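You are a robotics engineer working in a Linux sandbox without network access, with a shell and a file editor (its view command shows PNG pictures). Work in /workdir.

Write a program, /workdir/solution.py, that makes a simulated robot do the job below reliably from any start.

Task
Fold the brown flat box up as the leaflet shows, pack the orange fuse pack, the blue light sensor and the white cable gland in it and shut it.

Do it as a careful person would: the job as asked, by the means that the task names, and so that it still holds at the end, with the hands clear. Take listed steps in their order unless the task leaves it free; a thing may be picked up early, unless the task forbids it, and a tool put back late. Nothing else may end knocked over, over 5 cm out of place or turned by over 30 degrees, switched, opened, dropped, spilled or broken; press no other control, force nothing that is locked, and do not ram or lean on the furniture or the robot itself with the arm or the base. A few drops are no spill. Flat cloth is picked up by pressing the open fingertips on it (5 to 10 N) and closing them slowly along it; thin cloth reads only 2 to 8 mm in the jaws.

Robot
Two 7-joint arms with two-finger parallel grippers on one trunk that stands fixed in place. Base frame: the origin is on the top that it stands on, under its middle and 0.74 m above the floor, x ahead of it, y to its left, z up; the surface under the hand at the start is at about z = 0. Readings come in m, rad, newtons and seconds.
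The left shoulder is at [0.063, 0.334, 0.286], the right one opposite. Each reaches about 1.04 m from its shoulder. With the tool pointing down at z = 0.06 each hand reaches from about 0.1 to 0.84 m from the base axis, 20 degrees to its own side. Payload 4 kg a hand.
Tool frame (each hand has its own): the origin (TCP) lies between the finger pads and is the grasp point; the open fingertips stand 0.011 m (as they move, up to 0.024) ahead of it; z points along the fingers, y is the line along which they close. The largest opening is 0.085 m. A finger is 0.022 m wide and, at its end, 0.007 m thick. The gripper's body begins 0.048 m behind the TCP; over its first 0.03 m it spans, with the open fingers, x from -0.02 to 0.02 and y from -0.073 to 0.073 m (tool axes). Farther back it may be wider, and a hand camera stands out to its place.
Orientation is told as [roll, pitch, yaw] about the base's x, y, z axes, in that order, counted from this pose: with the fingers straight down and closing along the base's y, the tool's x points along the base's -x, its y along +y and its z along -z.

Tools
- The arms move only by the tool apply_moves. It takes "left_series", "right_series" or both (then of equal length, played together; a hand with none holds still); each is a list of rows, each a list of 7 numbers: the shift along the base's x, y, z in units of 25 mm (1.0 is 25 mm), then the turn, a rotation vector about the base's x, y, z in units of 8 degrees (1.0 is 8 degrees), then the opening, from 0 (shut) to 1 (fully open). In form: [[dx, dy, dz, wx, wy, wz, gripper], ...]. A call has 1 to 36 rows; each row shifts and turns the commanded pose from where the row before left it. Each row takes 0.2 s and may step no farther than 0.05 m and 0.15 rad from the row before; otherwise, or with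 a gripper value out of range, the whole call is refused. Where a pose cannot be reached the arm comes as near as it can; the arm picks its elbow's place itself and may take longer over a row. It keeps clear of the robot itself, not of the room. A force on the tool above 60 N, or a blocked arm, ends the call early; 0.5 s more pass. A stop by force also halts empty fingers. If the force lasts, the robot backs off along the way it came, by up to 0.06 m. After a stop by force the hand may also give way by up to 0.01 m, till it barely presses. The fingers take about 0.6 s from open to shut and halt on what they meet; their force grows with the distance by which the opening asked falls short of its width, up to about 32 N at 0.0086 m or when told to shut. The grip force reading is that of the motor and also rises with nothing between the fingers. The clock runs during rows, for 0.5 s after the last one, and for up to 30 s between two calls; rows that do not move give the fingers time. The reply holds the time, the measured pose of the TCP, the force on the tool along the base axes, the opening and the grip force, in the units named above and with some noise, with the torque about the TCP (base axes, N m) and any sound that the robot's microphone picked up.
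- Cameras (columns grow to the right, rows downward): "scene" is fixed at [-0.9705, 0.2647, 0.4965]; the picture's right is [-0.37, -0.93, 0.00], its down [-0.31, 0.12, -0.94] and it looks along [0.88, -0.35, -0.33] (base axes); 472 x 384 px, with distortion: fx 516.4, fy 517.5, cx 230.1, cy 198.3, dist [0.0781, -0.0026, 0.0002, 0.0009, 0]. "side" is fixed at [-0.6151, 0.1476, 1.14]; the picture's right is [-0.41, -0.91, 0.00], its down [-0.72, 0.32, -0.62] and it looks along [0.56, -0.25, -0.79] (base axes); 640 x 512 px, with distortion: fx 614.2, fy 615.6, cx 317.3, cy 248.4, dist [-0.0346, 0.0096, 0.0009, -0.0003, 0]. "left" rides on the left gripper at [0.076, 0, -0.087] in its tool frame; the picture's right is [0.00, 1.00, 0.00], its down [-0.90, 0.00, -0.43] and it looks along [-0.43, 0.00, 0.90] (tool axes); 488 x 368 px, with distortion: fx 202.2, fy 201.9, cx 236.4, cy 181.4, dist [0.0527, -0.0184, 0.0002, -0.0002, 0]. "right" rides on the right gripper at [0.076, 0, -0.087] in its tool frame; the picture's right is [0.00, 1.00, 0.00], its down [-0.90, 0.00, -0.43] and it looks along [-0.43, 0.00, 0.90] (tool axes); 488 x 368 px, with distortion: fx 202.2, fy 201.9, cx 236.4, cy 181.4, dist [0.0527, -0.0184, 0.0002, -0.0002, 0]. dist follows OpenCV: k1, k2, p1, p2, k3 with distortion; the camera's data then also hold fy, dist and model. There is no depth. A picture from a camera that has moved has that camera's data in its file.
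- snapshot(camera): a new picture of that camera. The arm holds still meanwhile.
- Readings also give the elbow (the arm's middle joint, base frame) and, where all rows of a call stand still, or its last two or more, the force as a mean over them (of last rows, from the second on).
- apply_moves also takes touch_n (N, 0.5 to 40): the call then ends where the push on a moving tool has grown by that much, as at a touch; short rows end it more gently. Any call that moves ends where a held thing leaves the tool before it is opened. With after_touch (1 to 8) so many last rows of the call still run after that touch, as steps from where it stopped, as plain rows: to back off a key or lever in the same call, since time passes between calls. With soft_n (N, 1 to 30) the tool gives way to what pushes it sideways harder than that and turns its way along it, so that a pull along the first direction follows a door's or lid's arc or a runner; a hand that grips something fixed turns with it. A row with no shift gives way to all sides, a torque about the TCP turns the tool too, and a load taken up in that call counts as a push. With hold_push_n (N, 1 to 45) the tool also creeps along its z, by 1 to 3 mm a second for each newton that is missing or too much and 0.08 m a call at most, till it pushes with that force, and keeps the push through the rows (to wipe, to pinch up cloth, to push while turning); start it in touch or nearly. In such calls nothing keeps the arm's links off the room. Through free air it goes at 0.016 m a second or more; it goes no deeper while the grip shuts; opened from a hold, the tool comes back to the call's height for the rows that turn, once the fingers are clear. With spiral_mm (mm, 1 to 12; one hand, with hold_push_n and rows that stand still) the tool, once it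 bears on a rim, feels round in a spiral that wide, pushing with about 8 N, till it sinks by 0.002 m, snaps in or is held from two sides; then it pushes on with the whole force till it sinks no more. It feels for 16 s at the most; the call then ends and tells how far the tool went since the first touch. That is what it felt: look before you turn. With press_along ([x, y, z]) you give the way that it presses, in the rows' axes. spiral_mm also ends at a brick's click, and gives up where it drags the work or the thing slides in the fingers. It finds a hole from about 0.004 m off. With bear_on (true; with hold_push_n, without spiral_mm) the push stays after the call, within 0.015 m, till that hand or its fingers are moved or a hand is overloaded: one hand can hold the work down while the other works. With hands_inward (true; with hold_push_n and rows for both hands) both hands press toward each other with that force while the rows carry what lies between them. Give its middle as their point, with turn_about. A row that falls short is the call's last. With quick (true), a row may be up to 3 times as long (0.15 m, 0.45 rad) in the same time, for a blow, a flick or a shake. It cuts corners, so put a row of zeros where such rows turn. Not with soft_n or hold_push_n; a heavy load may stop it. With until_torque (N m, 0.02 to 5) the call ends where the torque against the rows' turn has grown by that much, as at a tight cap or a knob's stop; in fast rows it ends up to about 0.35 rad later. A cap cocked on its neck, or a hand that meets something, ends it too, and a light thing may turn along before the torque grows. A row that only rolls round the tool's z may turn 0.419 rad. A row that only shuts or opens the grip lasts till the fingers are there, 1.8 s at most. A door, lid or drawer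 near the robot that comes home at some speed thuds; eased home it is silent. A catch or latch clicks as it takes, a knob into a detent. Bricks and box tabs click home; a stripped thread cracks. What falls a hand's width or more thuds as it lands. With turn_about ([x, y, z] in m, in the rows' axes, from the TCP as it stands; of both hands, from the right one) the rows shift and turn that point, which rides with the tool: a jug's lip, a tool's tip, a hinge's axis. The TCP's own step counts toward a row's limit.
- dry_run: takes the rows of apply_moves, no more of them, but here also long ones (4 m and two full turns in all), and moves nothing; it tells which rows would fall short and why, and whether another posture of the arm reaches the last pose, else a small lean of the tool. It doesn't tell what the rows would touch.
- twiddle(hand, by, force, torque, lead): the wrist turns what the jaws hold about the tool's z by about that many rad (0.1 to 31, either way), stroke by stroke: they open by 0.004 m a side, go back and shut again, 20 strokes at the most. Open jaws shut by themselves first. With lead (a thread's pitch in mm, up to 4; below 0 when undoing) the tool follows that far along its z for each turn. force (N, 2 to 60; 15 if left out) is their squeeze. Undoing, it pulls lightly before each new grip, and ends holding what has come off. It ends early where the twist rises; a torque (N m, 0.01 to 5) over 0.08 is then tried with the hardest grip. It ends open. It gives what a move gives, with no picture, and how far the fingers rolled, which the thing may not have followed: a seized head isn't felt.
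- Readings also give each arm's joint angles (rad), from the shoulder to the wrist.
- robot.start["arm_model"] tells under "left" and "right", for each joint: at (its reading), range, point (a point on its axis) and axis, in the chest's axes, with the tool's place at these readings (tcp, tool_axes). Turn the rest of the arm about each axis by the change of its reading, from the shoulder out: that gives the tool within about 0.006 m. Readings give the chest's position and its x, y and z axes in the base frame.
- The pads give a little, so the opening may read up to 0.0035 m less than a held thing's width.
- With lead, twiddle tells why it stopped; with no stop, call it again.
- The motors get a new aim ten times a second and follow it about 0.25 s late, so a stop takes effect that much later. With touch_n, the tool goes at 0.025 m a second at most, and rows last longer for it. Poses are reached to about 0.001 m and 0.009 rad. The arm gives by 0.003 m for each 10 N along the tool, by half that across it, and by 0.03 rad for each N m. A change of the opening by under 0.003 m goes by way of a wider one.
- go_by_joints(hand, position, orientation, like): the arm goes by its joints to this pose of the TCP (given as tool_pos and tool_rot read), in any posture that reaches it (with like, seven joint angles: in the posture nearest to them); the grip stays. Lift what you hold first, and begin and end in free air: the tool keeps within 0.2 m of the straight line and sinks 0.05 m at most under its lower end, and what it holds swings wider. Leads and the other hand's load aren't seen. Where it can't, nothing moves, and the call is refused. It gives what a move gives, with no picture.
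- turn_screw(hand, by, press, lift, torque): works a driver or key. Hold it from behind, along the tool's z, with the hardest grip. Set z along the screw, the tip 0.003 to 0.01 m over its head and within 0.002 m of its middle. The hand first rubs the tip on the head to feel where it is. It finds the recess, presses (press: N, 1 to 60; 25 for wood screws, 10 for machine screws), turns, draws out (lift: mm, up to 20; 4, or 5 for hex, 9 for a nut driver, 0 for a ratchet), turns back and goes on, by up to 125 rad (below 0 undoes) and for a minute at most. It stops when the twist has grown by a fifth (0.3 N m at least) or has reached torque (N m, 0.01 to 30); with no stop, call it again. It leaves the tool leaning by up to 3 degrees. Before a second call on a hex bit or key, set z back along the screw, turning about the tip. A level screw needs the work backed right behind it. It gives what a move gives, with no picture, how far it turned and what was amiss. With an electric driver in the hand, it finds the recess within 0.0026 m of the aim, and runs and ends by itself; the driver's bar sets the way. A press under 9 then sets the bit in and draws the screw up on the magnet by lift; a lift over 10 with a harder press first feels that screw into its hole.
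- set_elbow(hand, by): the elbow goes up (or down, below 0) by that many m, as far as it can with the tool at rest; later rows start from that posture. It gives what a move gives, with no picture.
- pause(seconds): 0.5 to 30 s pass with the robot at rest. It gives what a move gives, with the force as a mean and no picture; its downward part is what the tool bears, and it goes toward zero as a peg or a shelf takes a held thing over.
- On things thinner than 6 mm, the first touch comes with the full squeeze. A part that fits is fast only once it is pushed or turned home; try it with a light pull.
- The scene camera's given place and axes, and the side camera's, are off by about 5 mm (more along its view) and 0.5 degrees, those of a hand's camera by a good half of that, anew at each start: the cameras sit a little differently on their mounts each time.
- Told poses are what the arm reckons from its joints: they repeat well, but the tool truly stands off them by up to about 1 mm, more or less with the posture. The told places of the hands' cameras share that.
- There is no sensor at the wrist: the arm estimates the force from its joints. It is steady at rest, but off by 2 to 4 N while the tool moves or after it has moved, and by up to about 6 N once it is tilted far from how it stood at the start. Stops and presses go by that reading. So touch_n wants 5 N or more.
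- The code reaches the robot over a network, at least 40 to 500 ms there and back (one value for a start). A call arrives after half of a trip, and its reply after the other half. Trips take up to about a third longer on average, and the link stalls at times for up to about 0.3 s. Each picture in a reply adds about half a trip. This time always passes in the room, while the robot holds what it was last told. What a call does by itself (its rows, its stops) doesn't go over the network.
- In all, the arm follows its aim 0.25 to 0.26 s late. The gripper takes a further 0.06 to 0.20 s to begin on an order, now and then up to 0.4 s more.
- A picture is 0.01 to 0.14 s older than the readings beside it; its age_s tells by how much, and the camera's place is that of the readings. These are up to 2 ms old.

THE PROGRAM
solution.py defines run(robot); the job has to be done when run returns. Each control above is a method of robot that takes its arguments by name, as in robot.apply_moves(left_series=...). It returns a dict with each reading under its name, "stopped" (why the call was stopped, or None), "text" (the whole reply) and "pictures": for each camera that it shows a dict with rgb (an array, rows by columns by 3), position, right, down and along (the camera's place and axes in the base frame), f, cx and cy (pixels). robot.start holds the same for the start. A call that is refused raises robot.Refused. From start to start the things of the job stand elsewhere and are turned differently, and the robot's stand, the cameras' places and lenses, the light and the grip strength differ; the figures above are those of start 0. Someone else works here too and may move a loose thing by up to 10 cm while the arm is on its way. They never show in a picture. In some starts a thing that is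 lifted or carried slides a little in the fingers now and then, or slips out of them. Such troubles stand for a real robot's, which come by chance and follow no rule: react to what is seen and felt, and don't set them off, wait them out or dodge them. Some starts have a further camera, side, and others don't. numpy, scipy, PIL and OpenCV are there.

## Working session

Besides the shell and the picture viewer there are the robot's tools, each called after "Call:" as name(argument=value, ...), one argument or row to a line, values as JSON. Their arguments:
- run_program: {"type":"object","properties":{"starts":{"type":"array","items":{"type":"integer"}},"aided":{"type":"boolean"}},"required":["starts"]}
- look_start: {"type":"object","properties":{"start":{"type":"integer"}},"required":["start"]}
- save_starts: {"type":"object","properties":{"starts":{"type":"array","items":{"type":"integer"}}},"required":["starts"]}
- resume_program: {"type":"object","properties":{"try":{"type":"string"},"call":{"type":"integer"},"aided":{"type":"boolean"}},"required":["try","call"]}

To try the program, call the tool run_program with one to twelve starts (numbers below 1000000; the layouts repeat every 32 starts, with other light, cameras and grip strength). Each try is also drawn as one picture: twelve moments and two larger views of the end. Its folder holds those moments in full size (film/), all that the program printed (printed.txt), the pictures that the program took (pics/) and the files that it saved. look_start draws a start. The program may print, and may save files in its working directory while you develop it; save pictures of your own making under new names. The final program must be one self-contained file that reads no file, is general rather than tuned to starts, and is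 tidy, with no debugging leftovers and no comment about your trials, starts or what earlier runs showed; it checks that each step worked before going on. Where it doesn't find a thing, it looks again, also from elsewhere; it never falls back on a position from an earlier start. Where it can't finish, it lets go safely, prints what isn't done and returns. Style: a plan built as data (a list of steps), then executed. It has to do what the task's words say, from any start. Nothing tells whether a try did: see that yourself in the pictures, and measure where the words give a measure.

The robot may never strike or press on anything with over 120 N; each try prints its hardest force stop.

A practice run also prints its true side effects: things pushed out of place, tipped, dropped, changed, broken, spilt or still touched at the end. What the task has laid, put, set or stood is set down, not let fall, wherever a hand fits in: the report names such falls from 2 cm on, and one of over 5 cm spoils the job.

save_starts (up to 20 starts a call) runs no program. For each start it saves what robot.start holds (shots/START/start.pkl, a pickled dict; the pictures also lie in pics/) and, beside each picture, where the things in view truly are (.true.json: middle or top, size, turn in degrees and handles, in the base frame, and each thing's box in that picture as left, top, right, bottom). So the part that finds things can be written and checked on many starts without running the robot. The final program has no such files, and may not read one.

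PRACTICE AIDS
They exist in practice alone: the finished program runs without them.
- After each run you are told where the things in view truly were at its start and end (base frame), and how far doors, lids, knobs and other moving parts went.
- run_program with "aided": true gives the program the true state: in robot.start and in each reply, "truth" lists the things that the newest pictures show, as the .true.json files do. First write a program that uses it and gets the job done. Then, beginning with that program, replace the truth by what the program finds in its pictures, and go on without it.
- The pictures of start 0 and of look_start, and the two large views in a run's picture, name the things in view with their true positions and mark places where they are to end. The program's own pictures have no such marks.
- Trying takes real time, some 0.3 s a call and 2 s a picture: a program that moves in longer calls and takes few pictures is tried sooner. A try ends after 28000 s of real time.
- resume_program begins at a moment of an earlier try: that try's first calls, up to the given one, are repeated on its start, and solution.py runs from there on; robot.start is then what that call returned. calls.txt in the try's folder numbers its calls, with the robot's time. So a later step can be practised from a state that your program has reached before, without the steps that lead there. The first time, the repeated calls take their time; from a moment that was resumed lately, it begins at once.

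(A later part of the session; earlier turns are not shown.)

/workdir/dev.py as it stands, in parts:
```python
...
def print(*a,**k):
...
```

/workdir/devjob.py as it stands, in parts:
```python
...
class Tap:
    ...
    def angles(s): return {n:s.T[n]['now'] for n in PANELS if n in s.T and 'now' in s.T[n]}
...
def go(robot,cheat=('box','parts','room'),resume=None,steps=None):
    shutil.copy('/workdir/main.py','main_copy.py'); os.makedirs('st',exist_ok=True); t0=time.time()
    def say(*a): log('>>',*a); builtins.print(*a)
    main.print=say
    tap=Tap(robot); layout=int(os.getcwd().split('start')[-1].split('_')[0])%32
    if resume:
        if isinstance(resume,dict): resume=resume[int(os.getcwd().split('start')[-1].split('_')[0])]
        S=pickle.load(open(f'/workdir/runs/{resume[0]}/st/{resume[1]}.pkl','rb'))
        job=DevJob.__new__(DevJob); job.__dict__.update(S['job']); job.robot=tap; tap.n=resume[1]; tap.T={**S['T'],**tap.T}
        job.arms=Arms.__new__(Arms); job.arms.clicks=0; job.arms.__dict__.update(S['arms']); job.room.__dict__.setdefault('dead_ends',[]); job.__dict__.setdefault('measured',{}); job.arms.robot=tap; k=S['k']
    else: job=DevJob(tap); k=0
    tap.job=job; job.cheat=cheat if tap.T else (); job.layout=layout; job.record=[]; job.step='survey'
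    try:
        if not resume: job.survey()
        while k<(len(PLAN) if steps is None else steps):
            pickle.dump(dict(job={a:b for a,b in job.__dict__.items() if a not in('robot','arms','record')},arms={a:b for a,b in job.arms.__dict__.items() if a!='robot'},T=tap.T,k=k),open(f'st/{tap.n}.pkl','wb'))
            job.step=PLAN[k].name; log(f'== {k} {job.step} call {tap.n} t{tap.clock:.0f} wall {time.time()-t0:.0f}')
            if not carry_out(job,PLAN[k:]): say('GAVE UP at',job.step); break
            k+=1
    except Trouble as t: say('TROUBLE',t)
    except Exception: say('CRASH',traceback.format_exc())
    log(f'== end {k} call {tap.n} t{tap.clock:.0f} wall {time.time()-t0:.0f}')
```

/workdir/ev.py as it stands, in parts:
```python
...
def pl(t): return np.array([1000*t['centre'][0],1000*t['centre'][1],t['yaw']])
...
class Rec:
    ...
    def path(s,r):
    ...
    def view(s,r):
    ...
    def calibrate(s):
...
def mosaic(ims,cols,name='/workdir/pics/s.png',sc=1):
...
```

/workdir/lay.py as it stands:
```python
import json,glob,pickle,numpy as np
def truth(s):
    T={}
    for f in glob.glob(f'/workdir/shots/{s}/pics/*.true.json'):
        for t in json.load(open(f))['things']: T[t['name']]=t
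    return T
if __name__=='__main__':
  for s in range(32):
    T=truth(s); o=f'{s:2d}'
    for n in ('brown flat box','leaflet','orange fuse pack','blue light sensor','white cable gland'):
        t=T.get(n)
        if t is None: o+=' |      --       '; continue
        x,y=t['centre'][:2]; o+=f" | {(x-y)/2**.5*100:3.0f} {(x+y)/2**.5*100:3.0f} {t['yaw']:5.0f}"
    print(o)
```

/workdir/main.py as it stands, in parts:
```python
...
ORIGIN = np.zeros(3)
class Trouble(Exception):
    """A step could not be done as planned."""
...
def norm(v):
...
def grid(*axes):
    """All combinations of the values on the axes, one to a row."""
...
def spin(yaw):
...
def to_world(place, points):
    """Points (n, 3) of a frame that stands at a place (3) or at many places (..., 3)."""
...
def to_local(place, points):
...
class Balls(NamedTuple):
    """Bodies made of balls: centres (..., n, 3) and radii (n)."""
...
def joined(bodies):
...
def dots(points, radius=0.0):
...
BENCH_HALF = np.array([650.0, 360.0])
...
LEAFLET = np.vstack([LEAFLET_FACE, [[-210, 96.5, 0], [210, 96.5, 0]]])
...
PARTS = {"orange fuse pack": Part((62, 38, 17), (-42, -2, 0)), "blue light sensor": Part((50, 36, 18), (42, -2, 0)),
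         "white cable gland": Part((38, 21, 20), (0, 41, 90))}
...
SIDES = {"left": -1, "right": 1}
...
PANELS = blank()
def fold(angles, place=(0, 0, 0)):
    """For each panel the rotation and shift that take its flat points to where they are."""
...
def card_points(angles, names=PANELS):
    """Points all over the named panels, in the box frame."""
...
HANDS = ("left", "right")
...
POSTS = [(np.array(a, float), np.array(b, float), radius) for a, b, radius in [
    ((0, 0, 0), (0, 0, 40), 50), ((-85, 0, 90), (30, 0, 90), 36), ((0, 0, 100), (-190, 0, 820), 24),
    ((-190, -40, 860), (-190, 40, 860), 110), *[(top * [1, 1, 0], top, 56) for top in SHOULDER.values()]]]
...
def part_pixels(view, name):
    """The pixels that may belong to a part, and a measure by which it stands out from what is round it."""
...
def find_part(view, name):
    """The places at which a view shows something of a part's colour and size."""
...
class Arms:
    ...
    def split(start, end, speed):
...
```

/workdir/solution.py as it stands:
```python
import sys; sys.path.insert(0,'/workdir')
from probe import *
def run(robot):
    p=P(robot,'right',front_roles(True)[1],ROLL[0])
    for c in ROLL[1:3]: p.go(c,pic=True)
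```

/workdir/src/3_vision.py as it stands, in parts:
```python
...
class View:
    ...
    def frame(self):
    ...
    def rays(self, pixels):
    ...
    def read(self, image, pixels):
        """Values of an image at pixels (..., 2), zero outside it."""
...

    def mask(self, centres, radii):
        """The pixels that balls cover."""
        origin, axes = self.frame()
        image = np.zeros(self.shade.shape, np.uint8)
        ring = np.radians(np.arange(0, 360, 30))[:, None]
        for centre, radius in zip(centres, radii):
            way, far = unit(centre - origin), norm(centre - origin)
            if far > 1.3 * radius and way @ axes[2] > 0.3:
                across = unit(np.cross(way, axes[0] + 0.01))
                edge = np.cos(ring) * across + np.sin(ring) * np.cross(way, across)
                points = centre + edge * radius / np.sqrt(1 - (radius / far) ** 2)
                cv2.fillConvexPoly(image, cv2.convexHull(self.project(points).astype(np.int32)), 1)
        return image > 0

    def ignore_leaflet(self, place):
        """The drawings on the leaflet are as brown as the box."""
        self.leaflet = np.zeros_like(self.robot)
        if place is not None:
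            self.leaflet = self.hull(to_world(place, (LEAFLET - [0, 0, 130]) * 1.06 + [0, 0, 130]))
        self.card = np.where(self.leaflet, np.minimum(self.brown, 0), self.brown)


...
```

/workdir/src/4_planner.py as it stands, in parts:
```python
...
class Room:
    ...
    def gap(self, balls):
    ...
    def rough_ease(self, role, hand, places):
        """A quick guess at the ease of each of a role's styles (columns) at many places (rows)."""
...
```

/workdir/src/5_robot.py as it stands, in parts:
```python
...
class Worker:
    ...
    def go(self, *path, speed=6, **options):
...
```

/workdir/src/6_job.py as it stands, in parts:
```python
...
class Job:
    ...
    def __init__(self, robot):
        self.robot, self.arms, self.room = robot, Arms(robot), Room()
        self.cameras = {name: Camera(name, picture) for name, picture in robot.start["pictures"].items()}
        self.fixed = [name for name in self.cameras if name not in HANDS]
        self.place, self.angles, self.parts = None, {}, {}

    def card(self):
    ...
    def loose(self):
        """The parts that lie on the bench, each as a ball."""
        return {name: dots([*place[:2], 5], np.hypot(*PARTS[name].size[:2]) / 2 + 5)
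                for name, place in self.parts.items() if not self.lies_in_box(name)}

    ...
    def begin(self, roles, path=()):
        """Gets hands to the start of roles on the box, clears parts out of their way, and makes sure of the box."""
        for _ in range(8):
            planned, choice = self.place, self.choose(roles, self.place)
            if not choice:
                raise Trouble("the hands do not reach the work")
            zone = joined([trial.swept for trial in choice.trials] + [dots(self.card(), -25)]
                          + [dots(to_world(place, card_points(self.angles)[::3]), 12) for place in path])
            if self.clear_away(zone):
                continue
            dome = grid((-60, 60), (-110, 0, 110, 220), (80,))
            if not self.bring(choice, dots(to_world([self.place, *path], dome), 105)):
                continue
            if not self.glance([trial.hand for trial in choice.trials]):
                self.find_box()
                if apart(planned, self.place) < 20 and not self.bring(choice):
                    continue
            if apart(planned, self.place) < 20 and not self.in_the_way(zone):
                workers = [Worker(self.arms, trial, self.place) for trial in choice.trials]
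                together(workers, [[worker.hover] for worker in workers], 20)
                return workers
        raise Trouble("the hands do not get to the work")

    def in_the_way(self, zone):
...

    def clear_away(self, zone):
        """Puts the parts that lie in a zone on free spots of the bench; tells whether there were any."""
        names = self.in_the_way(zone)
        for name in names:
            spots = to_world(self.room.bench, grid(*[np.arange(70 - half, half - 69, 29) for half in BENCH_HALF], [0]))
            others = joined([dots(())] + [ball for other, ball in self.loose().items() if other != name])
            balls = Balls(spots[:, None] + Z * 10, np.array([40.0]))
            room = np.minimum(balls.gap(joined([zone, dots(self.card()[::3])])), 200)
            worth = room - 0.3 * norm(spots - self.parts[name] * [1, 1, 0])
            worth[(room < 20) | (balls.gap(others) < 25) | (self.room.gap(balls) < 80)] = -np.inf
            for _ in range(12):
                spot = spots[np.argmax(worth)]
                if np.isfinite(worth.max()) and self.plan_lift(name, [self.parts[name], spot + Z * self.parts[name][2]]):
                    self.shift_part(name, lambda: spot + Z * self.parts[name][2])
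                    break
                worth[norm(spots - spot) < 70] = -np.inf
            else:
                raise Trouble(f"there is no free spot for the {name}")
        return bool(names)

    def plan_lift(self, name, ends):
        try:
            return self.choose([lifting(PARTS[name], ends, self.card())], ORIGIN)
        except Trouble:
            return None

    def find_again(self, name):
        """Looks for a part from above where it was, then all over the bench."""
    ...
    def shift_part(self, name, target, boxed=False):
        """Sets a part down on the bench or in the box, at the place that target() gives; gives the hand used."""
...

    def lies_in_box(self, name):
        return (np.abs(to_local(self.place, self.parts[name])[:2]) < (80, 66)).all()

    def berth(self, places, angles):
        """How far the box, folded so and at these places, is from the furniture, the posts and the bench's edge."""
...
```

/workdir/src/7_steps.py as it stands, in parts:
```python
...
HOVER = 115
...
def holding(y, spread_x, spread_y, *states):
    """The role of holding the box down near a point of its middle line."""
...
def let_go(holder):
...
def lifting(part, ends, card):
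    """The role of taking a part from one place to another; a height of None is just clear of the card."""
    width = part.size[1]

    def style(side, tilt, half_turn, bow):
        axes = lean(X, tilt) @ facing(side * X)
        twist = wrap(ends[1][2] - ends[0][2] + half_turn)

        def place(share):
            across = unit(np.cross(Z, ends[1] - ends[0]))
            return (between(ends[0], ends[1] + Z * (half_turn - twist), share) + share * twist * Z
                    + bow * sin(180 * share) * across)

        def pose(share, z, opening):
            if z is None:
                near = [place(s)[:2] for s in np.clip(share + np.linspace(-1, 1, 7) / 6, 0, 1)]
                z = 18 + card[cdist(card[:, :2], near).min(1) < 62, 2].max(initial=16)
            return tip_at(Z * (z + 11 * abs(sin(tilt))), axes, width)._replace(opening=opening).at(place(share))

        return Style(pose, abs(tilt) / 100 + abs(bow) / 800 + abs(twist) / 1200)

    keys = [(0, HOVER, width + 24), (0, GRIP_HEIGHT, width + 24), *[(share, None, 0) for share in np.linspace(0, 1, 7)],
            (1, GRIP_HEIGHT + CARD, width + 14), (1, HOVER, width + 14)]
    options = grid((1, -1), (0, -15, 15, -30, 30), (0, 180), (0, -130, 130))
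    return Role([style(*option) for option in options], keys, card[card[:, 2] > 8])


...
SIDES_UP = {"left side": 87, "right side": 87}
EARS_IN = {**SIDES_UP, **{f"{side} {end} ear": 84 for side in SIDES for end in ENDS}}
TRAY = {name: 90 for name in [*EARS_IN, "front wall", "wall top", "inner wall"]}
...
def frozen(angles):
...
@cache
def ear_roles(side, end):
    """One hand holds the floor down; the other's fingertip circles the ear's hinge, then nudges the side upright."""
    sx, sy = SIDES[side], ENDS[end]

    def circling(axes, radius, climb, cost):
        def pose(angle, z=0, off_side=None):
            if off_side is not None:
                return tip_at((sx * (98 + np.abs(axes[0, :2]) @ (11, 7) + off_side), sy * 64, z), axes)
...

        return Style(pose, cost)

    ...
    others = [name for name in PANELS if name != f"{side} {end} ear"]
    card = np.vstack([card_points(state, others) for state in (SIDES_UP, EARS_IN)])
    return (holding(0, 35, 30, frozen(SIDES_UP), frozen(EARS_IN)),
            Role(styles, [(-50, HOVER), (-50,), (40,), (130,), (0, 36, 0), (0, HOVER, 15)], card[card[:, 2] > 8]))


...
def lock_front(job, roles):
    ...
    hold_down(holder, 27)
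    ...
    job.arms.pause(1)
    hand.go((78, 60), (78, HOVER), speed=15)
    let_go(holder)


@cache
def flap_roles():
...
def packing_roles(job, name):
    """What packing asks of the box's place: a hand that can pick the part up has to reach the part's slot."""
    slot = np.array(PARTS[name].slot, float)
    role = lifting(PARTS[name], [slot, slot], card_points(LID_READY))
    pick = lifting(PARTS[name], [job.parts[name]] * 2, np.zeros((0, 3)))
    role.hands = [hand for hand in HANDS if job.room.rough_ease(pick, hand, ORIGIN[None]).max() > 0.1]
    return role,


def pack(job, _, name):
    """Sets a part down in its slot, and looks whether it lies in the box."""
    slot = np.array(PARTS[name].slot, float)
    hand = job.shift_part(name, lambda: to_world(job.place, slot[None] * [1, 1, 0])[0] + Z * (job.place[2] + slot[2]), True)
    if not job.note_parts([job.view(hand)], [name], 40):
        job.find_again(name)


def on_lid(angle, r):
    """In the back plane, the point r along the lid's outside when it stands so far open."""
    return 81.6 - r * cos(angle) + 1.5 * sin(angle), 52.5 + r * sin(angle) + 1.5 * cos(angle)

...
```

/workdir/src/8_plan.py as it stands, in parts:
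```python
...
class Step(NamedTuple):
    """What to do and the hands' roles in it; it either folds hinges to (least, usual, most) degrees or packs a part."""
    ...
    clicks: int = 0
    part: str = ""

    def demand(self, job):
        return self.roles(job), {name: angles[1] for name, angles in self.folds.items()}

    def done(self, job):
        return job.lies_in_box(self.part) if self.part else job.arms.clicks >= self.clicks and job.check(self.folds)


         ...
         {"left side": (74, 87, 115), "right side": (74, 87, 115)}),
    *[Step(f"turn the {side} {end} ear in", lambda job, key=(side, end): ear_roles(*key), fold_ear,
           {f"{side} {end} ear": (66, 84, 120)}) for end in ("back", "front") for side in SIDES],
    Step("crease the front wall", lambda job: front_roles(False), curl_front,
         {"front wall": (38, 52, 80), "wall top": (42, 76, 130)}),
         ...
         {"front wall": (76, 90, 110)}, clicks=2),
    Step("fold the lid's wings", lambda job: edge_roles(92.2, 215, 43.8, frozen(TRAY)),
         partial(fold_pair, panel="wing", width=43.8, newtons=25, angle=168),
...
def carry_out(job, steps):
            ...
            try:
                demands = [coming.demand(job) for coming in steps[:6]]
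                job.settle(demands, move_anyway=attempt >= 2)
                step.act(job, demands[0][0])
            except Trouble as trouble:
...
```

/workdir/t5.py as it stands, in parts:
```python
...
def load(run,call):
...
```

```bash
cd /workdir && cat > t7.py <<'EOF'
from ev import *
c=Rec('057_start22'); c.calibrate()
for r in c.R:
    if 80<r['call']<100: print(r['call'],r['name'],r['why'],c.path(r).split('/')[-1],'white cable gland' in r['fresh'], pl(r['truth']['white cable gland']))
r=[r for r in c.R if r['call']==91][0]; v=c.view(r); name='white cable gland'
maybe,strength=part_pixels(v,name)
im=v.rgb.copy(); im[maybe]=[255,0,0]; im2=v.rgb.copy(); im2[v.robot]*=0.5; im2[v.leaflet]=[0,255,0]
mosaic([v.rgb,im,im2],3)
print(find_part(v,name))
EOF
python t7.py; grep -n -A12 "#88 " runs/057_start22/log.txt | cut -c1-200
```

```text
85 left check<check<done<carry_out 110_left.png True [145. 188. 135.]
86 right check<check<done<carry_out 111_right.png True [145. 188. 135.]
91 right reach_for<shift_part<clear_away<begin 118_right.png True [145. 188. 135.]
97 right from_above<<genexpr><find_again<reach_for 125_right.png True [145. 188. 135.]
[]
119:   #88 t212 go_by  r[-156.6 -222.5   86.6] w0 F[-1. -1.  0.]
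120-   #89 t217 go_by  r[  53.8 -340.3  120.7] w0 F[-2. -0.  2.]
121-   #90 t218 apply  r[  52.9 -339.4  122.5] w46 F[-1.  0.  2.]
122-   #91 t218 snaps right
123-  bring ease 1.00 box [ 248.   41. -179.] [('r', 31, 0.04, 'z', [0.0, 0.0, -1.0], 'x', [0.0, 1.0, 0.0])]
124-   #92 t220 apply  r[  53.8 -340.2  120.5] w0 F[-1. -0.  2.]
125-   #93 t223 go_by  l[  82.9 -117.9  535.5] w0 F[0. 0. 2.]
126-   #94 t225 go_by  l[   3.2 -469.4  552.8] w0 F[-0.  1.  2.]
127-   #95 t228 go_by  r[  64.7 -292.8   91.3] w0 F[0. 0. 0.]
128-   #96 t231 go_by  r[  54.6 -317.1  268.8] w0 F[-0. -1.  0.]
129-   #97 t231 snaps right
130-  part white cable gland err [ 0.6 -2.4  0.3] doubt 2.8
131-  bring ease 1.00 box [ 248.   41. -179.] [('r', 18, 0.76, 'z', [-0.36, 0.35, -0.87], 'x', [-0.6, 0.6, 0.5])]
```

View /workdir/pics/s.png

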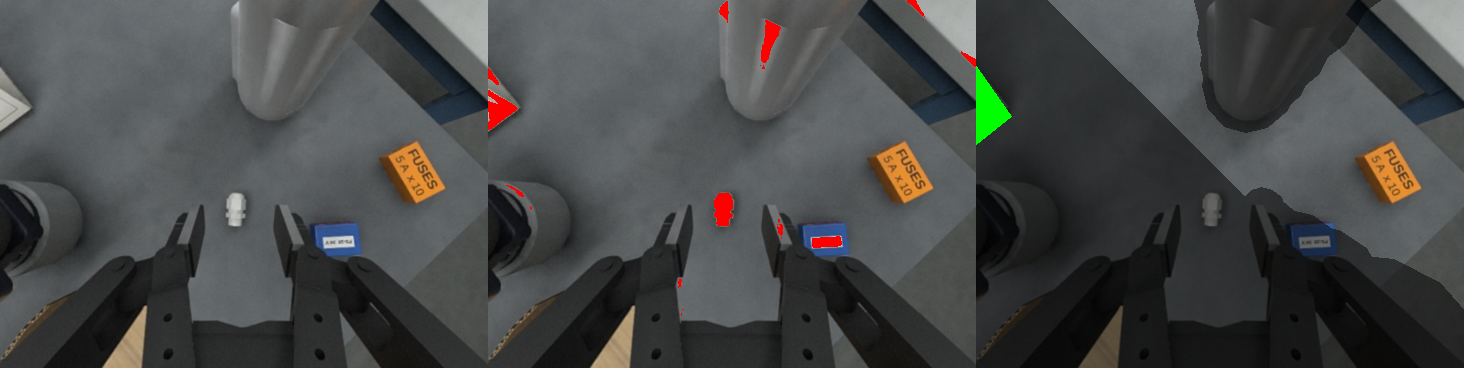

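```bash
cd /workdir && python - <<'EOF'
p='src/3_vision.py'; s=open(p).read()
a=s.index('    def mask(self'); b=s.index('    def ignore_leaflet')
s=s[:a]+'''    def mask(self, centres, radii):
        """The pixels that balls cover, but for the balls that hold the camera itself."""
        rows, columns = (np.arange(0.5, size, 2) for size in self.shade.shape)
        ways = centres - self.frame()[0]
        apart = norm(ways) > 1.3 * radii
        tangents = np.sqrt(norm(ways[apart]) ** 2 - radii[apart] ** 2)
        covered = (self.rays(grid(rows, columns)[:, ::-1]) @ ways[apart].T > tangents).any(1)
        return cv2.resize(covered.reshape(len(rows), -1).astype(np.uint8), self.shade.shape[::-1]) > 0

'''+s[b:]
s=s.replace('apart = norm(ways)','clear = norm(ways)').replace('[apart]','[clear]')
open(p,'w').write(s)
EOF
./build; python t7.py | tail -1; python ep.py 057_start22 057_start7 057_start21 2>&1 | grep -v FALSE | cut -c1-150 | tail -50
```

```text
[Find(place=array([146.5, 187.1, 138.1]), doubt=np.float64(9.518906302131526))]
  close 91 white cable gland [-1.7 -0.4] 3.1 doubt 9.5
  close 102 white cable gland [-1.5  0.1] 0.7 doubt 5.4
  close 110 white cable gland [-1.5  0.3] 1.1 doubt 6.0
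  close 119 white cable gland [-1.6  0.1] 1.0 doubt 7.2
  close 128 white cable gland [-1.6 -0.6] 1.1 doubt 6.7
  close 136 white cable gland [-1.6  0.3] 0.7 doubt 7.8
  close 155 white cable gland [-1.3 -0.7] 0.9 doubt 5.6
  close 165 white cable gland [-1.5 -0.7] 1.2 doubt 6.7
  close 175 white cable gland [-1.2 -0.3] 2.0 doubt 6.6
  close 185 white cable gland [-1.6  0. ] 0.8 doubt 6.9
  close 195 white cable gland [-1.3 -0.1] 0.7 doubt 7.1
  close 205 white cable gland [-1.7  0.3] 2.0 doubt 8.7
  close 222 white cable gland [-1.9 -0.7] 1.2 doubt 5.9
  close 232 white cable gland [-1.6 -1. ] 0.7 doubt 6.1
  close 241 white cable gland [-1.5 -0.2] 1.4 doubt 6.9
  close 250 white cable gland [-1.7 -0.5] 0.9 doubt 5.8
  close 258 white cable gland [-1.5  0.4] 0.6 doubt 7.4
  close 266 white cable gland [-1.4  0.4] 0.7 doubt 7.8
  close 283 white cable gland [-1.3 -0.8] 1.3 doubt 5.8
  close 295 white cable gland [-1.4 -0.3] 0.1 doubt 6.9
  close 303 white cable gland [-1.2  0.2] 0.8 doubt 7.1
  close 312 white cable gland [-1.5 -0.5] 0.0 doubt 7.6
  close 320 white cable gland [-1.5 -0.1] 0.7 doubt 5.6
  close 329 white cable gland [-1.2 -0.3] 1.1 doubt 7.5
  close 347 white cable gland [-1.3 -0.7] 0.9 doubt 5.6
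  close 356 white cable gland [-1.6 -0.3] -0.0 doubt 5.7
  close 365 white cable gland [-1.7 -0.2] 1.9 doubt 4.9
  close 374 white cable gland [-1.6 -0. ] 0.2 doubt 6.0
  close 733 blue light sensor [-3.2  1.8] -0.6 doubt 3.2
057_start22 orange fuse pack [55, 46] [[4.7, 7.5, 23.9], [2.0, 2.6, 8.6], [0.8, 1.9, 4.6], [0.3, 0.9, 89.8]]
057_start22 blue light sensor [63, 58] [[4.3, 12.7, 20.5], [0.8, 2.6, 10.8], [2.9, 3.3, 9.0], [0.7, 1.8, 89.8]]
057_start22 white cable gland [55, 50] [[5.6, 12.4, 23.7], [1.9, 9.4, 20.3], [0.7, 2.1, 7.3], [1.0, 9.7, 39.2]]
time/view 0.04131887617864107
  close 46 white cable gland [-1.  -0.4] -1.7 doubt 1.9
  close 382 orange fuse pack [1.8 2. ] 0.4 doubt 3.3
057_start7 orange fuse pack [27, 25] [[6.8, 11.6, 18.5], [0.9, 3.6, 5.5], [1.0, 5.1, 24.3], [0.6, 1.3, 1.8]]
057_start7 blue light sensor [31, 22] [[5.9, 6.9, 11.4], [2.0, 3.2, 5.0], [1.6, 3.3, 10.3], [0.4, 2.2, 4.1]]
057_start7 white cable gland [29, 21] [[11.0, 16.3, 19.3], [3.9, 7.3, 17.9], [1.0, 2.3, 3.5], [1.8, 13.8, 15.4]]
time/view 0.03900264239892727
  close 20 white cable gland [-0.1  0.5] -4.3 doubt 2.3
  close 431 orange fuse pack [0.7 1.1] 0.0 doubt 2.6
  close 445 blue light sensor [-4.8  0.5] -0.2 doubt 3.5
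  close 459 white cable gland [-0.9 -0.1] -3.0 doubt 2.5
057_start21 orange fuse pack [23, 14] [[8.8, 19.6, 20.6], [1.6, 4.8, 7.1], [1.2, 3.7, 24.4], [0.5, 1.8, 4.2]]
057_start21 blue light sensor [20, 17] [[6.3, 11.7, 14.2], [1.7, 4.2, 5.9], [1.7, 5.9, 10.1], [0.6, 5.2, 12.8]]
057_start21 white cable gland [21, 10] [[9.1, 21.1, 23.0], [3.0, 10.8, 18.9], [0.9, 3.5, 5.5], [6.0, 11.4, 12.5]]
time/view 0.04042282800995902
```

View /workdir/pics/s.png

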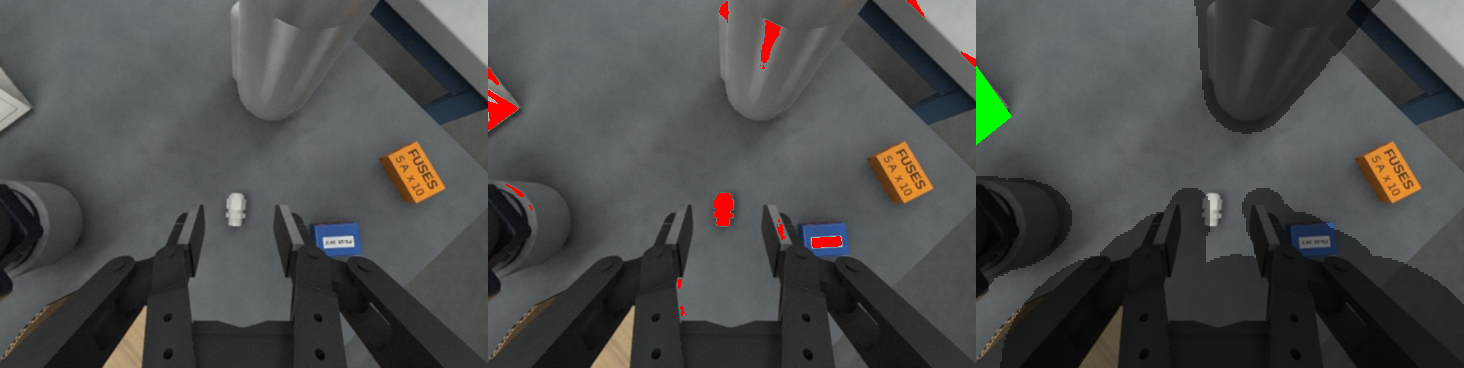

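```bash
cd /workdir && python - <<'EOF'
def sub(path, old, new):
    s=open(path).read(); assert s.count(old)==1,(path,old,s.count(old)); open(path,'w').write(s.replace(old,new))
R='src/5_robot.py'; J='src/6_job.py'; S='src/7_steps.py'; P='src/8_plan.py'; L='src/4_planner.py'
sub(S,'keys = [(0, HOVER, width + 24), (0, GRIP','keys = [(0, HOVER, width + 44), (0, GRIP')
s=open(J).read()
a=s.index('    def clear_away'); b=s.index('    def plan_lift')
s=s[:a]+'''    def park(self, name, zone, onward=()):
        """Puts a part on a free spot of the bench outside a zone, from where a hand can take it to onward places."""
        place = self.parts[name]
        spots = to_world(self.room.bench, grid(*[np.arange(70 - half, half - 69, 29) for half in BENCH_HALF], [0]))
        others = joined([dots(())] + [ball for other, ball in self.loose().items() if other != name])
        balls = Balls(spots[:, None] + Z * 10, np.array([40.0]))
        room = np.minimum(balls.gap(joined([zone, dots(self.card()[::3])])), 40 if onward else 160)
        worth = (room - 0.2 * norm(spots[:, :2] - place[:2]) - 0.2 * norm(spots[:, :2] - self.place[:2])
                 - 0.6 * np.maximum(200 - spots[:, 0], 0))
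        worth[(room < 20) | (balls.gap(others) < 25) | (self.room.gap(balls) < 80)] = -np.inf
        for _ in range(25):
            if np.isinf(worth.max()):
                break
            spot = spots[np.argmax(worth)] + Z * place[2]
            if all(self.plan_lift(name, ends) for ends in [[place, spot]] + [[spot, goal] for goal in onward]):
                return self.shift_part(name, lambda: spot)
            worth[norm((spots - spot)[:, :2]) < 70] = -np.inf
        raise Trouble(f"there is no free spot for the {name}")

'''+s[b:]
open(J,'w').write(s)
sub(J,'''            if self.clear_away(zone):
                continue
''','''            if names := self.in_the_way(zone):
                for name in names:
                    self.park(name, zone)
                continue
''')
sub(S,'''    slot = np.array(PARTS[name].slot, float)
    hand = job.shift_part(name, lambda: to_world(job.place, slot[None] * [1, 1, 0])[0] + Z * (job.place[2] + slot[2]), True)
''','''    def slot():
        x, y, yaw = PARTS[name].slot
        return job.place + spin(job.place[2]) @ (x, y, yaw)

    if not job.plan_lift(name, [job.parts[name], slot()]):
        job.park(name, dots(()), [slot()])
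    hand = job.shift_part(name, slot, True)
''')
sub(S,'''    """Sets a part down in its slot, and looks whether it lies in the box."""
''','''    """Sets a part down in its slot, by way of a spot on the bench if need be, and looks whether it lies in the box."""
''')
sub(S,'''    role.hands = [hand for hand in HANDS if job.room.rough_ease(pick, hand, ORIGIN[None]).max() > 0.1]
''','''    role.hands = [hand for hand in HANDS if job.room.rough_ease(pick, hand, ORIGIN[None]).max() > 0.1] or HANDS
''')
# ears: state parameter and a second look
sub(S,'''def ear_roles(side, end):''','''def ear_roles(side, end, *states):''')
sub(S,'''    card = np.vstack([card_points(state, others) for state in (SIDES_UP, EARS_IN)])
    return (holding(0, 35, 30, frozen(SIDES_UP), frozen(EARS_IN)),
''','''    card = np.vstack([card_points(dict(state), others) for state in states])
    return (holding(0, 35, 30, *states),
''')
s=open(P).read()
s=s.replace('''    *[Step(f"turn the {side} {end} ear in", lambda job, key=(side, end): ear_roles(*key), fold_ear,
           {f"{side} {end} ear": (66, 84, 120)}) for end in ("back", "front") for side in SIDES],
''','''    *[Step(f"turn the {side} {end} ear in", lambda job, key=(side, end): ear_roles(*key, frozen(SIDES_UP), frozen(EARS_IN)),
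           fold_ear, {f"{side} {end} ear": (72, 86, 120)}) for end in ("back", "front") for side in SIDES],
''')
s=s.replace('''    Step("fold the lid's wings"''','''    *[Step(f"see that the {side} back ear is still in", lambda job, key=(side, "back"): ear_roles(*key, frozen(TRAY)),
           fold_ear, {f"{side} back ear": (74, 86, 120)}, likely_done=True) for side in SIDES],
    Step("fold the lid's wings"''')
s=s.replace('''    part: str = ""
''','''    part: str = ""
    likely_done: bool = False
''')
s=s.replace('''            try:
                demands = [coming.demand(job) for coming in steps[:6]]
''','''            if step.likely_done and not attempt and step.done(job):
                return True
            try:
                demands = [coming.demand(job) for coming in [step, *[s for s in steps[1:] if not s.likely_done][:5]]]
''')
open(P,'w').write(s)
sub(S,'''    hand.go((78, 60), (78, HOVER), speed=15)
    let_go(holder)
''','''    hand.go((78, 60), (78, HOVER), speed=15)
    let_go(holder)
    if job.arms.clicks:
        job.angles.update({"wall top": 90, "inner wall": 90})
''')
EOF
./build; cat fake.py; cat t6.py
```

```text
"""kinematic stand-in for the robot: tests the planner on all layouts"""
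import sys,time,pickle,traceback
import main; from main import *
from lay import truth
np.set_printoptions(precision=0,suppress=True,linewidth=200)
ST=np.array([[1,-1],[1,1]])/2**.5
def st(p): return np.r_[ST@p[:2],wrap(p[2])]
def pl(t): return np.array([1000*t['centre'][0],1000*t['centre'][1],t['yaw']])
class Fake:
    class Refused(Exception): pass
    def __init__(s,n):
        s.start=pickle.load(open(f'shots/{n}/start.pkl','rb')); s.q={h:np.array(s.start[h+'_joint angles']) for h in HANDS}
        s.w={h:85. for h in HANDS}; s.cmd={h:links(h,s.q[h])[2:4] for h in HANDS}; s.t=0; s.held=0; s.worst={}; s.job=None
        s.start={**s.start,**s.read()}
    def read(s):
        r={'stopped':None,'text':'','clock':s.t}
        for h in HANDS:
            p,R=s.cmd[h]; r.update({h+'_tool_pos':p/1000,h+'_tool_rot':Rotation.from_matrix(R@TOOL_DOWN).as_euler('xyz'),h+'_gripper_width':max(s.w[h],s.held)/1000,h+'_wrist_force':[0,0,0],h+'_joint angles':s.q[h]})
        return r
    def watch(s,h):
        b=body_balls(h,s.q[h],s.w[h]); o=OTHER[h]
        for k,v in (('joint',100*np.minimum(s.q[h]-JOINT_LOW,JOINT_HIGH-s.q[h]).min()),('room',s.job.room.gap(b)+s.job.room.doubt),('arms',b.gap(body_balls(o,s.q[o],s.w[o])))):
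            s.worst[k]=round(min(s.worst.get(k,99),v))
    def apply_moves(s,**k):
        for h in HANDS:
            for row in k.get(h+'_series',[]):
                assert norm(np.array(row[:3]))<=2 and norm(np.array(row[3:6]))*8<=8.59
                p,R=s.cmd[h]; s.cmd[h]=p+25*np.array(row[:3]),cv2.Rodrigues(np.radians(8*np.array(row[3:6])))[0]@R; s.w[h]=85*row[6]
                for _ in range(2): s.q[h]=follow(h,s.q[h],*s.cmd[h],1)
            s.watch(h)
        s.t+=0.8+0.2*len(next(v for v in k.values() if isinstance(v,list))); return s.read()
    def pause(s,seconds): s.t+=seconds+.3; return s.read()
    def go_by_joints(s,hand,position,orientation,like):
        s.t+=1.5+np.abs(s.q[hand]-like).max(); s.q[hand]=np.array(like); s.cmd[hand]=links(hand,s.q[hand])[2:4]; s.watch(hand); return s.read()
Worker.press=lambda s,n:None
ROOMS=pickle.load(open('rooms.pkl','rb'))
class FJob(Job):
    def view(s,*a): return None
    def glance(s,h): s.robot.t+=.5*len(h); return True
    def note_parts(s,v,names,*a): return {n:1 for n in names}
    def check(s,folds):
        if s.acted: s.angles={**s.angles,**{n:a[1] for n,a in folds.items()}}
        ok,s.acted=s.acted,False; return ok
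    acted=False
    def survey(s):
        R=ROOMS[s.n]; s.robot.job=s; s.place=R['box']; s.room.leaflet=R['leaflet']; s.room.bench=R['bench']; s.parts=dict(R['parts']); s.room.doubt=12
    def shift_part(s,name,target,boxed=False):
        s.robot.held=PARTS[name].size[1]; a=s.parts[name]; h=super().shift_part(name,target,boxed); s.robot.held=0; s.arms.readings=s.robot.read()
        if not boxed: s.say('   park',name,st(a),st(s.parts[name]),h); s.count['park']+=1
        return h
    def begin(s,roles,path=()):
        w=super().begin(roles,path); c=s.last
        if len(path): s.count['slide']+=1
        else: s.acted=True
        s.say('   ', 'slide to '+str(st(path[-1])) if len(path) else 'at '+str(st(s.place)),f'ease {c.ease:.2f}',[(t.hand[0],t.role.styles.index(t.style),round(t.cost,2)) for t in c.trials]); 
        if not len(path): s.count['ease']=round(min(s.count['ease'],c.ease),2)
        return w
    def bring(s,c,*a):
        s.last=c; ok=super().bring(c,*a); s.arms.clicks=2
        if not ok: s.count['nobring']=s.count.get('nobring',0)+1; s.say('    no way')
        return ok
def trial(n,verbose):
    r=Fake(n); job=FJob(r); job.n=n; job.count=dict(park=0,slide=0,ease=1); job.say=(lambda *a:print(*a,flush=True)) if verbose else lambda *a:None
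    main.print=job.say; job.survey(); steps=list(PLAN); t0=time.time()
    while steps:
        job.say(steps[0].name,f't={r.t:.0f} cpu={time.time()-t0:.0f}')
        if not carry_out(job,steps): break
        steps.pop(0)
    print(n,'OK' if not steps else 'FAIL '+steps[0].name,job.count,r.worst,f't={r.t:.0f} cpu={time.time()-t0:.0f}',flush=True)
if __name__=='__main__':
    v=sys.argv[1]=='-v'
    for n in sys.argv[1+v:]:
        try: trial(int(n),v)
        except Exception: print(n,'CRASH',traceback.format_exc())
import main; from main import *
import traceback
for name,f in (('edge',lambda:edge_roles(96.5,0,51.5,())),('ear',lambda:ear_roles('left','back')),('earf',lambda:ear_roles('right','front')),('curl',lambda:front_roles(False)),('lock',lambda:front_roles(True))):
    try: print(name,[len(r.styles) for r in f()])
    except Exception as e: print(name,repr(e))
```

```bash
cd /workdir && sed -i "s/ear_roles('left','back')/ear_roles('left','back',frozen(SIDES_UP),frozen(EARS_IN))/; s/ear_roles('right','front')/ear_roles('right','back',frozen(TRAY))/" t6.py && python t6.py && printf "import sys; sys.path.insert(0,'/workdir')\nfrom devjob import go\ndef run(robot): go(robot)\n" > solution.py && (OMP_NUM_THREADS=1 timeout 500 python fake.py -v 5 > f5.txt 2>&1 &) ; OMP_NUM_THREADS=1 timeout 400 python fake.py -v 8 | cut -c1-150; cat f5.txt | cut -c1-150 | head -50
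```

```text
edge [10, 10]
ear [100, 10]
earf [72, 10]
curl [100, 10]
lock [100, 10]
fold the sides up t=0 cpu=0
   park orange fuse pack [-70. 183. -92.] [-208.  -41.  -92.] right
   park blue light sensor [ 60. 226.  72.] [ 634. -347.   72.] right
   park white cable gland [-106.  134.   30.] [ 716. -429.   30.] right
    slide to [  25.  204. -178.] ease 1.00 [('l', 36, np.float64(0.06))]
    slide to [  25.  204. -178.] ease 1.00 [('l', 46, np.float64(0.09))]
    slide to [  25.  204. -178.] ease 1.00 [('l', 144, np.float64(0.01))]
    at [  25.  204. -178.] ease 0.81 [('l', 7, np.float64(0.15)), ('r', 2, np.float64(0.12))]
turn the left back ear in t=213 cpu=13
    at [  25.  204. -178.] ease 1.00 [('r', 0, np.float64(0.07)), ('l', 5, np.float64(0.08))]
turn the right back ear in t=250 cpu=14
    slide to [ 152.   77. -178.] ease 1.00 [('r', 0, np.float64(0.02))]
    at [ 152.   77. -178.] ease 0.78 [('r', 58, np.float64(0.13)), ('l', 1, np.float64(0.13))]
turn the left front ear in t=313 cpu=20
    at [ 152.   77. -178.] ease 0.73 [('l', 16, np.float64(0.1)), ('r', 1, np.float64(0.2))]
turn the right front ear in t=352 cpu=21
    slide to [  46.  183. -148.] ease 1.00 [('r', 5, np.float64(0.03))]
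    at [  46.  183. -148.] ease 0.75 [('l', 35, np.float64(0.08)), ('r', 4, np.float64(0.13))]
crease the front wall t=424 cpu=32
    slide to [173.  56. 172.] ease 0.98 [('l', 7, np.float64(0.09))]
    at [173.  56. 172.] ease 0.98 [('l', 12, np.float64(0.12)), ('r', 7, np.float64(0.19))]
roll the inner wall in and lock its tabs t=530 cpu=41
    at [173.  56. 172.] ease 0.98 [('l', 12, np.float64(0.11)), ('r', 9, np.float64(0.21))]
see that the left back ear is still in t=580 cpu=43
    at [173.  56. 172.] ease 0.76 [('l', 6, np.float64(0.07)), ('r', 8, np.float64(0.27))]
see that the right back ear is still in t=619 cpu=44
    at [173.  56. 172.] ease 0.49 [('r', 46, np.float64(0.09)), ('l', 0, np.float64(0.11))]
fold the lid's wings t=657 cpu=46
    slide to [  25.  204. -158.] ease 1.00 [('r', 1, np.float64(0.1))]
    at [  25.  204. -158.] ease 1.00 [('r', 9, np.float64(0.19)), ('l', 0, np.float64(0.01))]
fold the lid's flap t=735 cpu=50
    at [  25.  204. -158.] ease 1.00 [('l', 0, np.float64(0.07)), ('r', 26, np.float64(0.29))]
fold the back wall up t=784 cpu=52
    at [  25.  204. -158.] ease 0.98 [('r', 33, np.float64(0.21))]
pack the orange fuse pack t=815 cpu=54
pack the blue light sensor t=846 cpu=58
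pack the white cable gland t=882 cpu=60
shut the lid t=921 cpu=62
    slide to [ -18.  162. -128.] ease 1.00 [('r', 5, np.float64(0.03))]
   park orange fuse pack [  39.  244. -158.] [ 346.  -20. -158.] right
    no way
    no way
    no way
    no way
shut the lid: the hands do not reach the work
shut the lid: not yet as it should be
   park white cable gland [ 62. 188. -68.] [264.  62. -68.] left
    slide to [-60. 162. -98.] ease 0.83 [('r', 20, np.float64(0.04))]
    no way
    no way
    no way
    no way
    at [-60. 162. -98.] ease 0.21 [('r', 5, np.float64(0.02)), ('l', 0, np.float64(0.15))]
8 OK {'park': 5, 'slide': 9, 'ease': np.float64(0.21), 'nobring': 8} {'joint': 8, 'room': 24, 'arms': 5} t=1269 cpu=119
fold the sides up t=0 cpu=0
   park orange fuse pack [ 168.   79. -150.] [ 331.  248. -150.] left
   park blue light sensor [ 106.  -88. -140.] [ 434.  186. -140.] left
   park white cable gland [188. -49. -98.] [516. 104. -98.] left
    slide to [194. -95.   8.] ease 0.12 [('r', 176, np.float64(0.29))]
    slide to [194. -95.   8.] ease 0.18 [('r', 167, np.float64(0.24))]
fold the sides up: the hands do not reach the work
fold the sides up: not yet as it should be
    slide to [ 71. -98.   8.] ease 0.08 [('r', 159, np.float64(0.28))]
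    no way
    no way
fold the sides up: the hands do not reach the work
fold the sides up: not yet as it should be
    no way
    no way
    no way
    no way
    no way
    slide to [132. -62.   8.] ease 0.43 [('l', 64, np.float64(0.16))]
    at [132. -62.   8.] ease 0.32 [('l', 5, np.float64(0.05)), ('r', 1, np.float64(0.17))]
turn the left back ear in t=327 cpu=81
    slide to [ 216. -105.    8.] ease 0.98 [('l', 15, np.float64(0.02))]
    at [ 216. -105.    8.] ease 0.49 [('r', 14, np.float64(0.26)), ('l', 1, np.float64(0.21))]
turn the right back ear in t=385 cpu=84
    at [ 216. -105.    8.] ease 0.72 [('l', 46, np.float64(0.16)), ('r', 4, np.float64(0.09))]
turn the left front ear in t=422 cpu=85
   park orange fuse pack [ 331.  248. -150.] [-202.   84. -150.] right
turn the left front ear in: there is no free spot for the blue light sensor
turn the left front ear in: not yet as it should be
turn the left front ear in: there is no free spot for the blue light sensor
turn the left front ear in: not yet as it should be
turn the left front ear in: there is no free spot for the blue light sensor
turn the left front ear in: not yet as it should be
turn the left front ear in: there is no free spot for the blue light sensor
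turn the left front ear in: not yet as it should be
```

```bash
cd /workdir && pkill -f fake.py; python - <<'EOF'
def sub(path, old, new):
    s=open(path).read(); assert s.count(old)==1,(path,old,s.count(old)); open(path,'w').write(s.replace(old,new))
R='src/5_robot.py'; J='src/6_job.py'; S='src/7_steps.py'; P='src/8_plan.py'; L='src/4_planner.py'
sub(J,'''        self.place, self.angles, self.parts = None, {}, {}
''','''        self.place, self.angles = None, {}
        self.parts, self.packed = {}, set()
''')
sub(J,'''if not self.lies_in_box(name)}''','''if name not in self.packed}''')
sub(J,'''    def lies_in_box(self, name):
        return (np.abs(to_local(self.place, self.parts[name])[:2]) < (80, 66)).all()

''','')
sub(S,'''        job.find_again(name)


def on_lid''','''        job.find_again(name)
    if (np.abs(to_local(job.place, job.parts[name])[:2]) < (80, 66)).all():
        job.packed.add(name)


def on_lid''')
sub(P,'job.lies_in_box(self.part) if self.part','self.part in job.packed if self.part')
sub('devjob.py',"job.__dict__.setdefault('measured',{})","job.__dict__.setdefault('packed',set()); job.arms.__dict__.setdefault('holder',None)")
EOF
./build; cat > t8.py <<'EOF'
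import sys,pickle; import main; from main import *
from PIL import Image
ROOMS=pickle.load(open('rooms.pkl','rb'))
def draw(n,place=None,angles={}):
    R=ROOMS[n]; im=np.full((400,520,3),255,np.uint8); B=R['bench']
    px=lambda p:np.round(to_local(B,np.atleast_2d(p))[:,:2]*[1,-1]*0.36+[260,200]).astype(np.int32)
    cv2.polylines(im,[px(to_world(B,np.array([(-650,-360,0),(650,-360,0),(650,360,0),(-650,360,0.)])))],True,(0,0,0))
    cv2.fillConvexPoly(im,cv2.convexHull(px(to_world(R['leaflet'],LEAFLET))),(150,220,150))
    for nm,(Rm,t) in fold(angles,R['box'] if place is None else place).items(): cv2.polylines(im,[px(PANELS[nm].corners@Rm.T+t)],True,(150,90,30))
    for a,b,r in POSTS:
        if a[2]<200: 
            for p in np.linspace(a,b,5):
                if p[2]<320: cv2.circle(im,tuple(px(p)[0].tolist()),int(r*.36),(90,90,90),1)
    cv2.arrowedLine(im,tuple(px(np.zeros(3))[0].tolist()),tuple(px(X*200)[0].tolist()),(255,0,0))
    for nm,p in R['parts'].items(): cv2.circle(im,tuple(px(p*[1,1,0])[0].tolist()),7,(0,0,255),-1)
    cv2.putText(im,str(n),(5,20),0,.7,(0,0,0)); return im
if __name__=='__main__':
    ims=[draw(int(n)) for n in sys.argv[1:]]
    Image.fromarray(np.vstack([np.hstack(ims[i:i+3]) for i in range(0,len(ims),3)])).save('pics/s.png')
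EOF
python t8.py 5 8 21 22 31 7
```

```text
(no output)
```

View /workdir/pics/s.png

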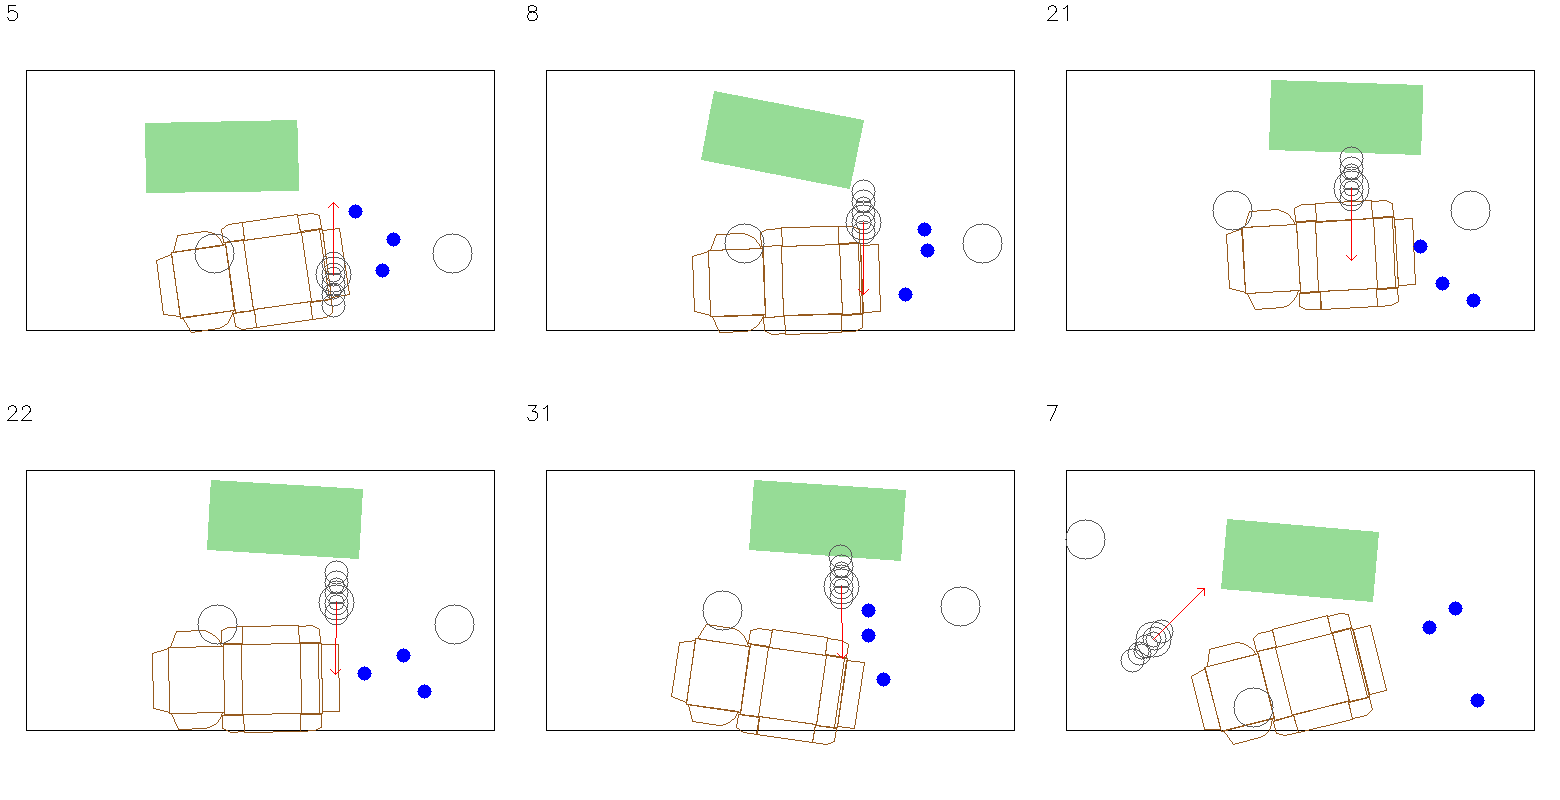

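```bash
cd /workdir && ls shots/5/pics shots/5 | head; python - <<'EOF'
from PIL import Image
import glob
fs=[f for n in (5,8) for f in sorted(glob.glob(f'/workdir/shots/{n}/pics/*.png')) if 'scene' in f or 'side' in f]
ims=[Image.open(f).convert('RGB').resize((560,450)) for f in fs]
W=Image.new('RGB',(560*len(ims),450))
for i,m in enumerate(ims): W.paste(m,(560*i,0))
W.save('/workdir/pics/s.png'); print(fs)
EOF
```

```text
shots/5:
pics
start.pkl

shots/5/pics:
000_left.json
000_left.png
000_left.true.json
000_right.json
000_right.png
['/workdir/shots/5/pics/000_scene.png', '/workdir/shots/5/pics/000_side.png', '/workdir/shots/8/pics/000_scene.png', '/workdir/shots/8/pics/000_side.png']
```

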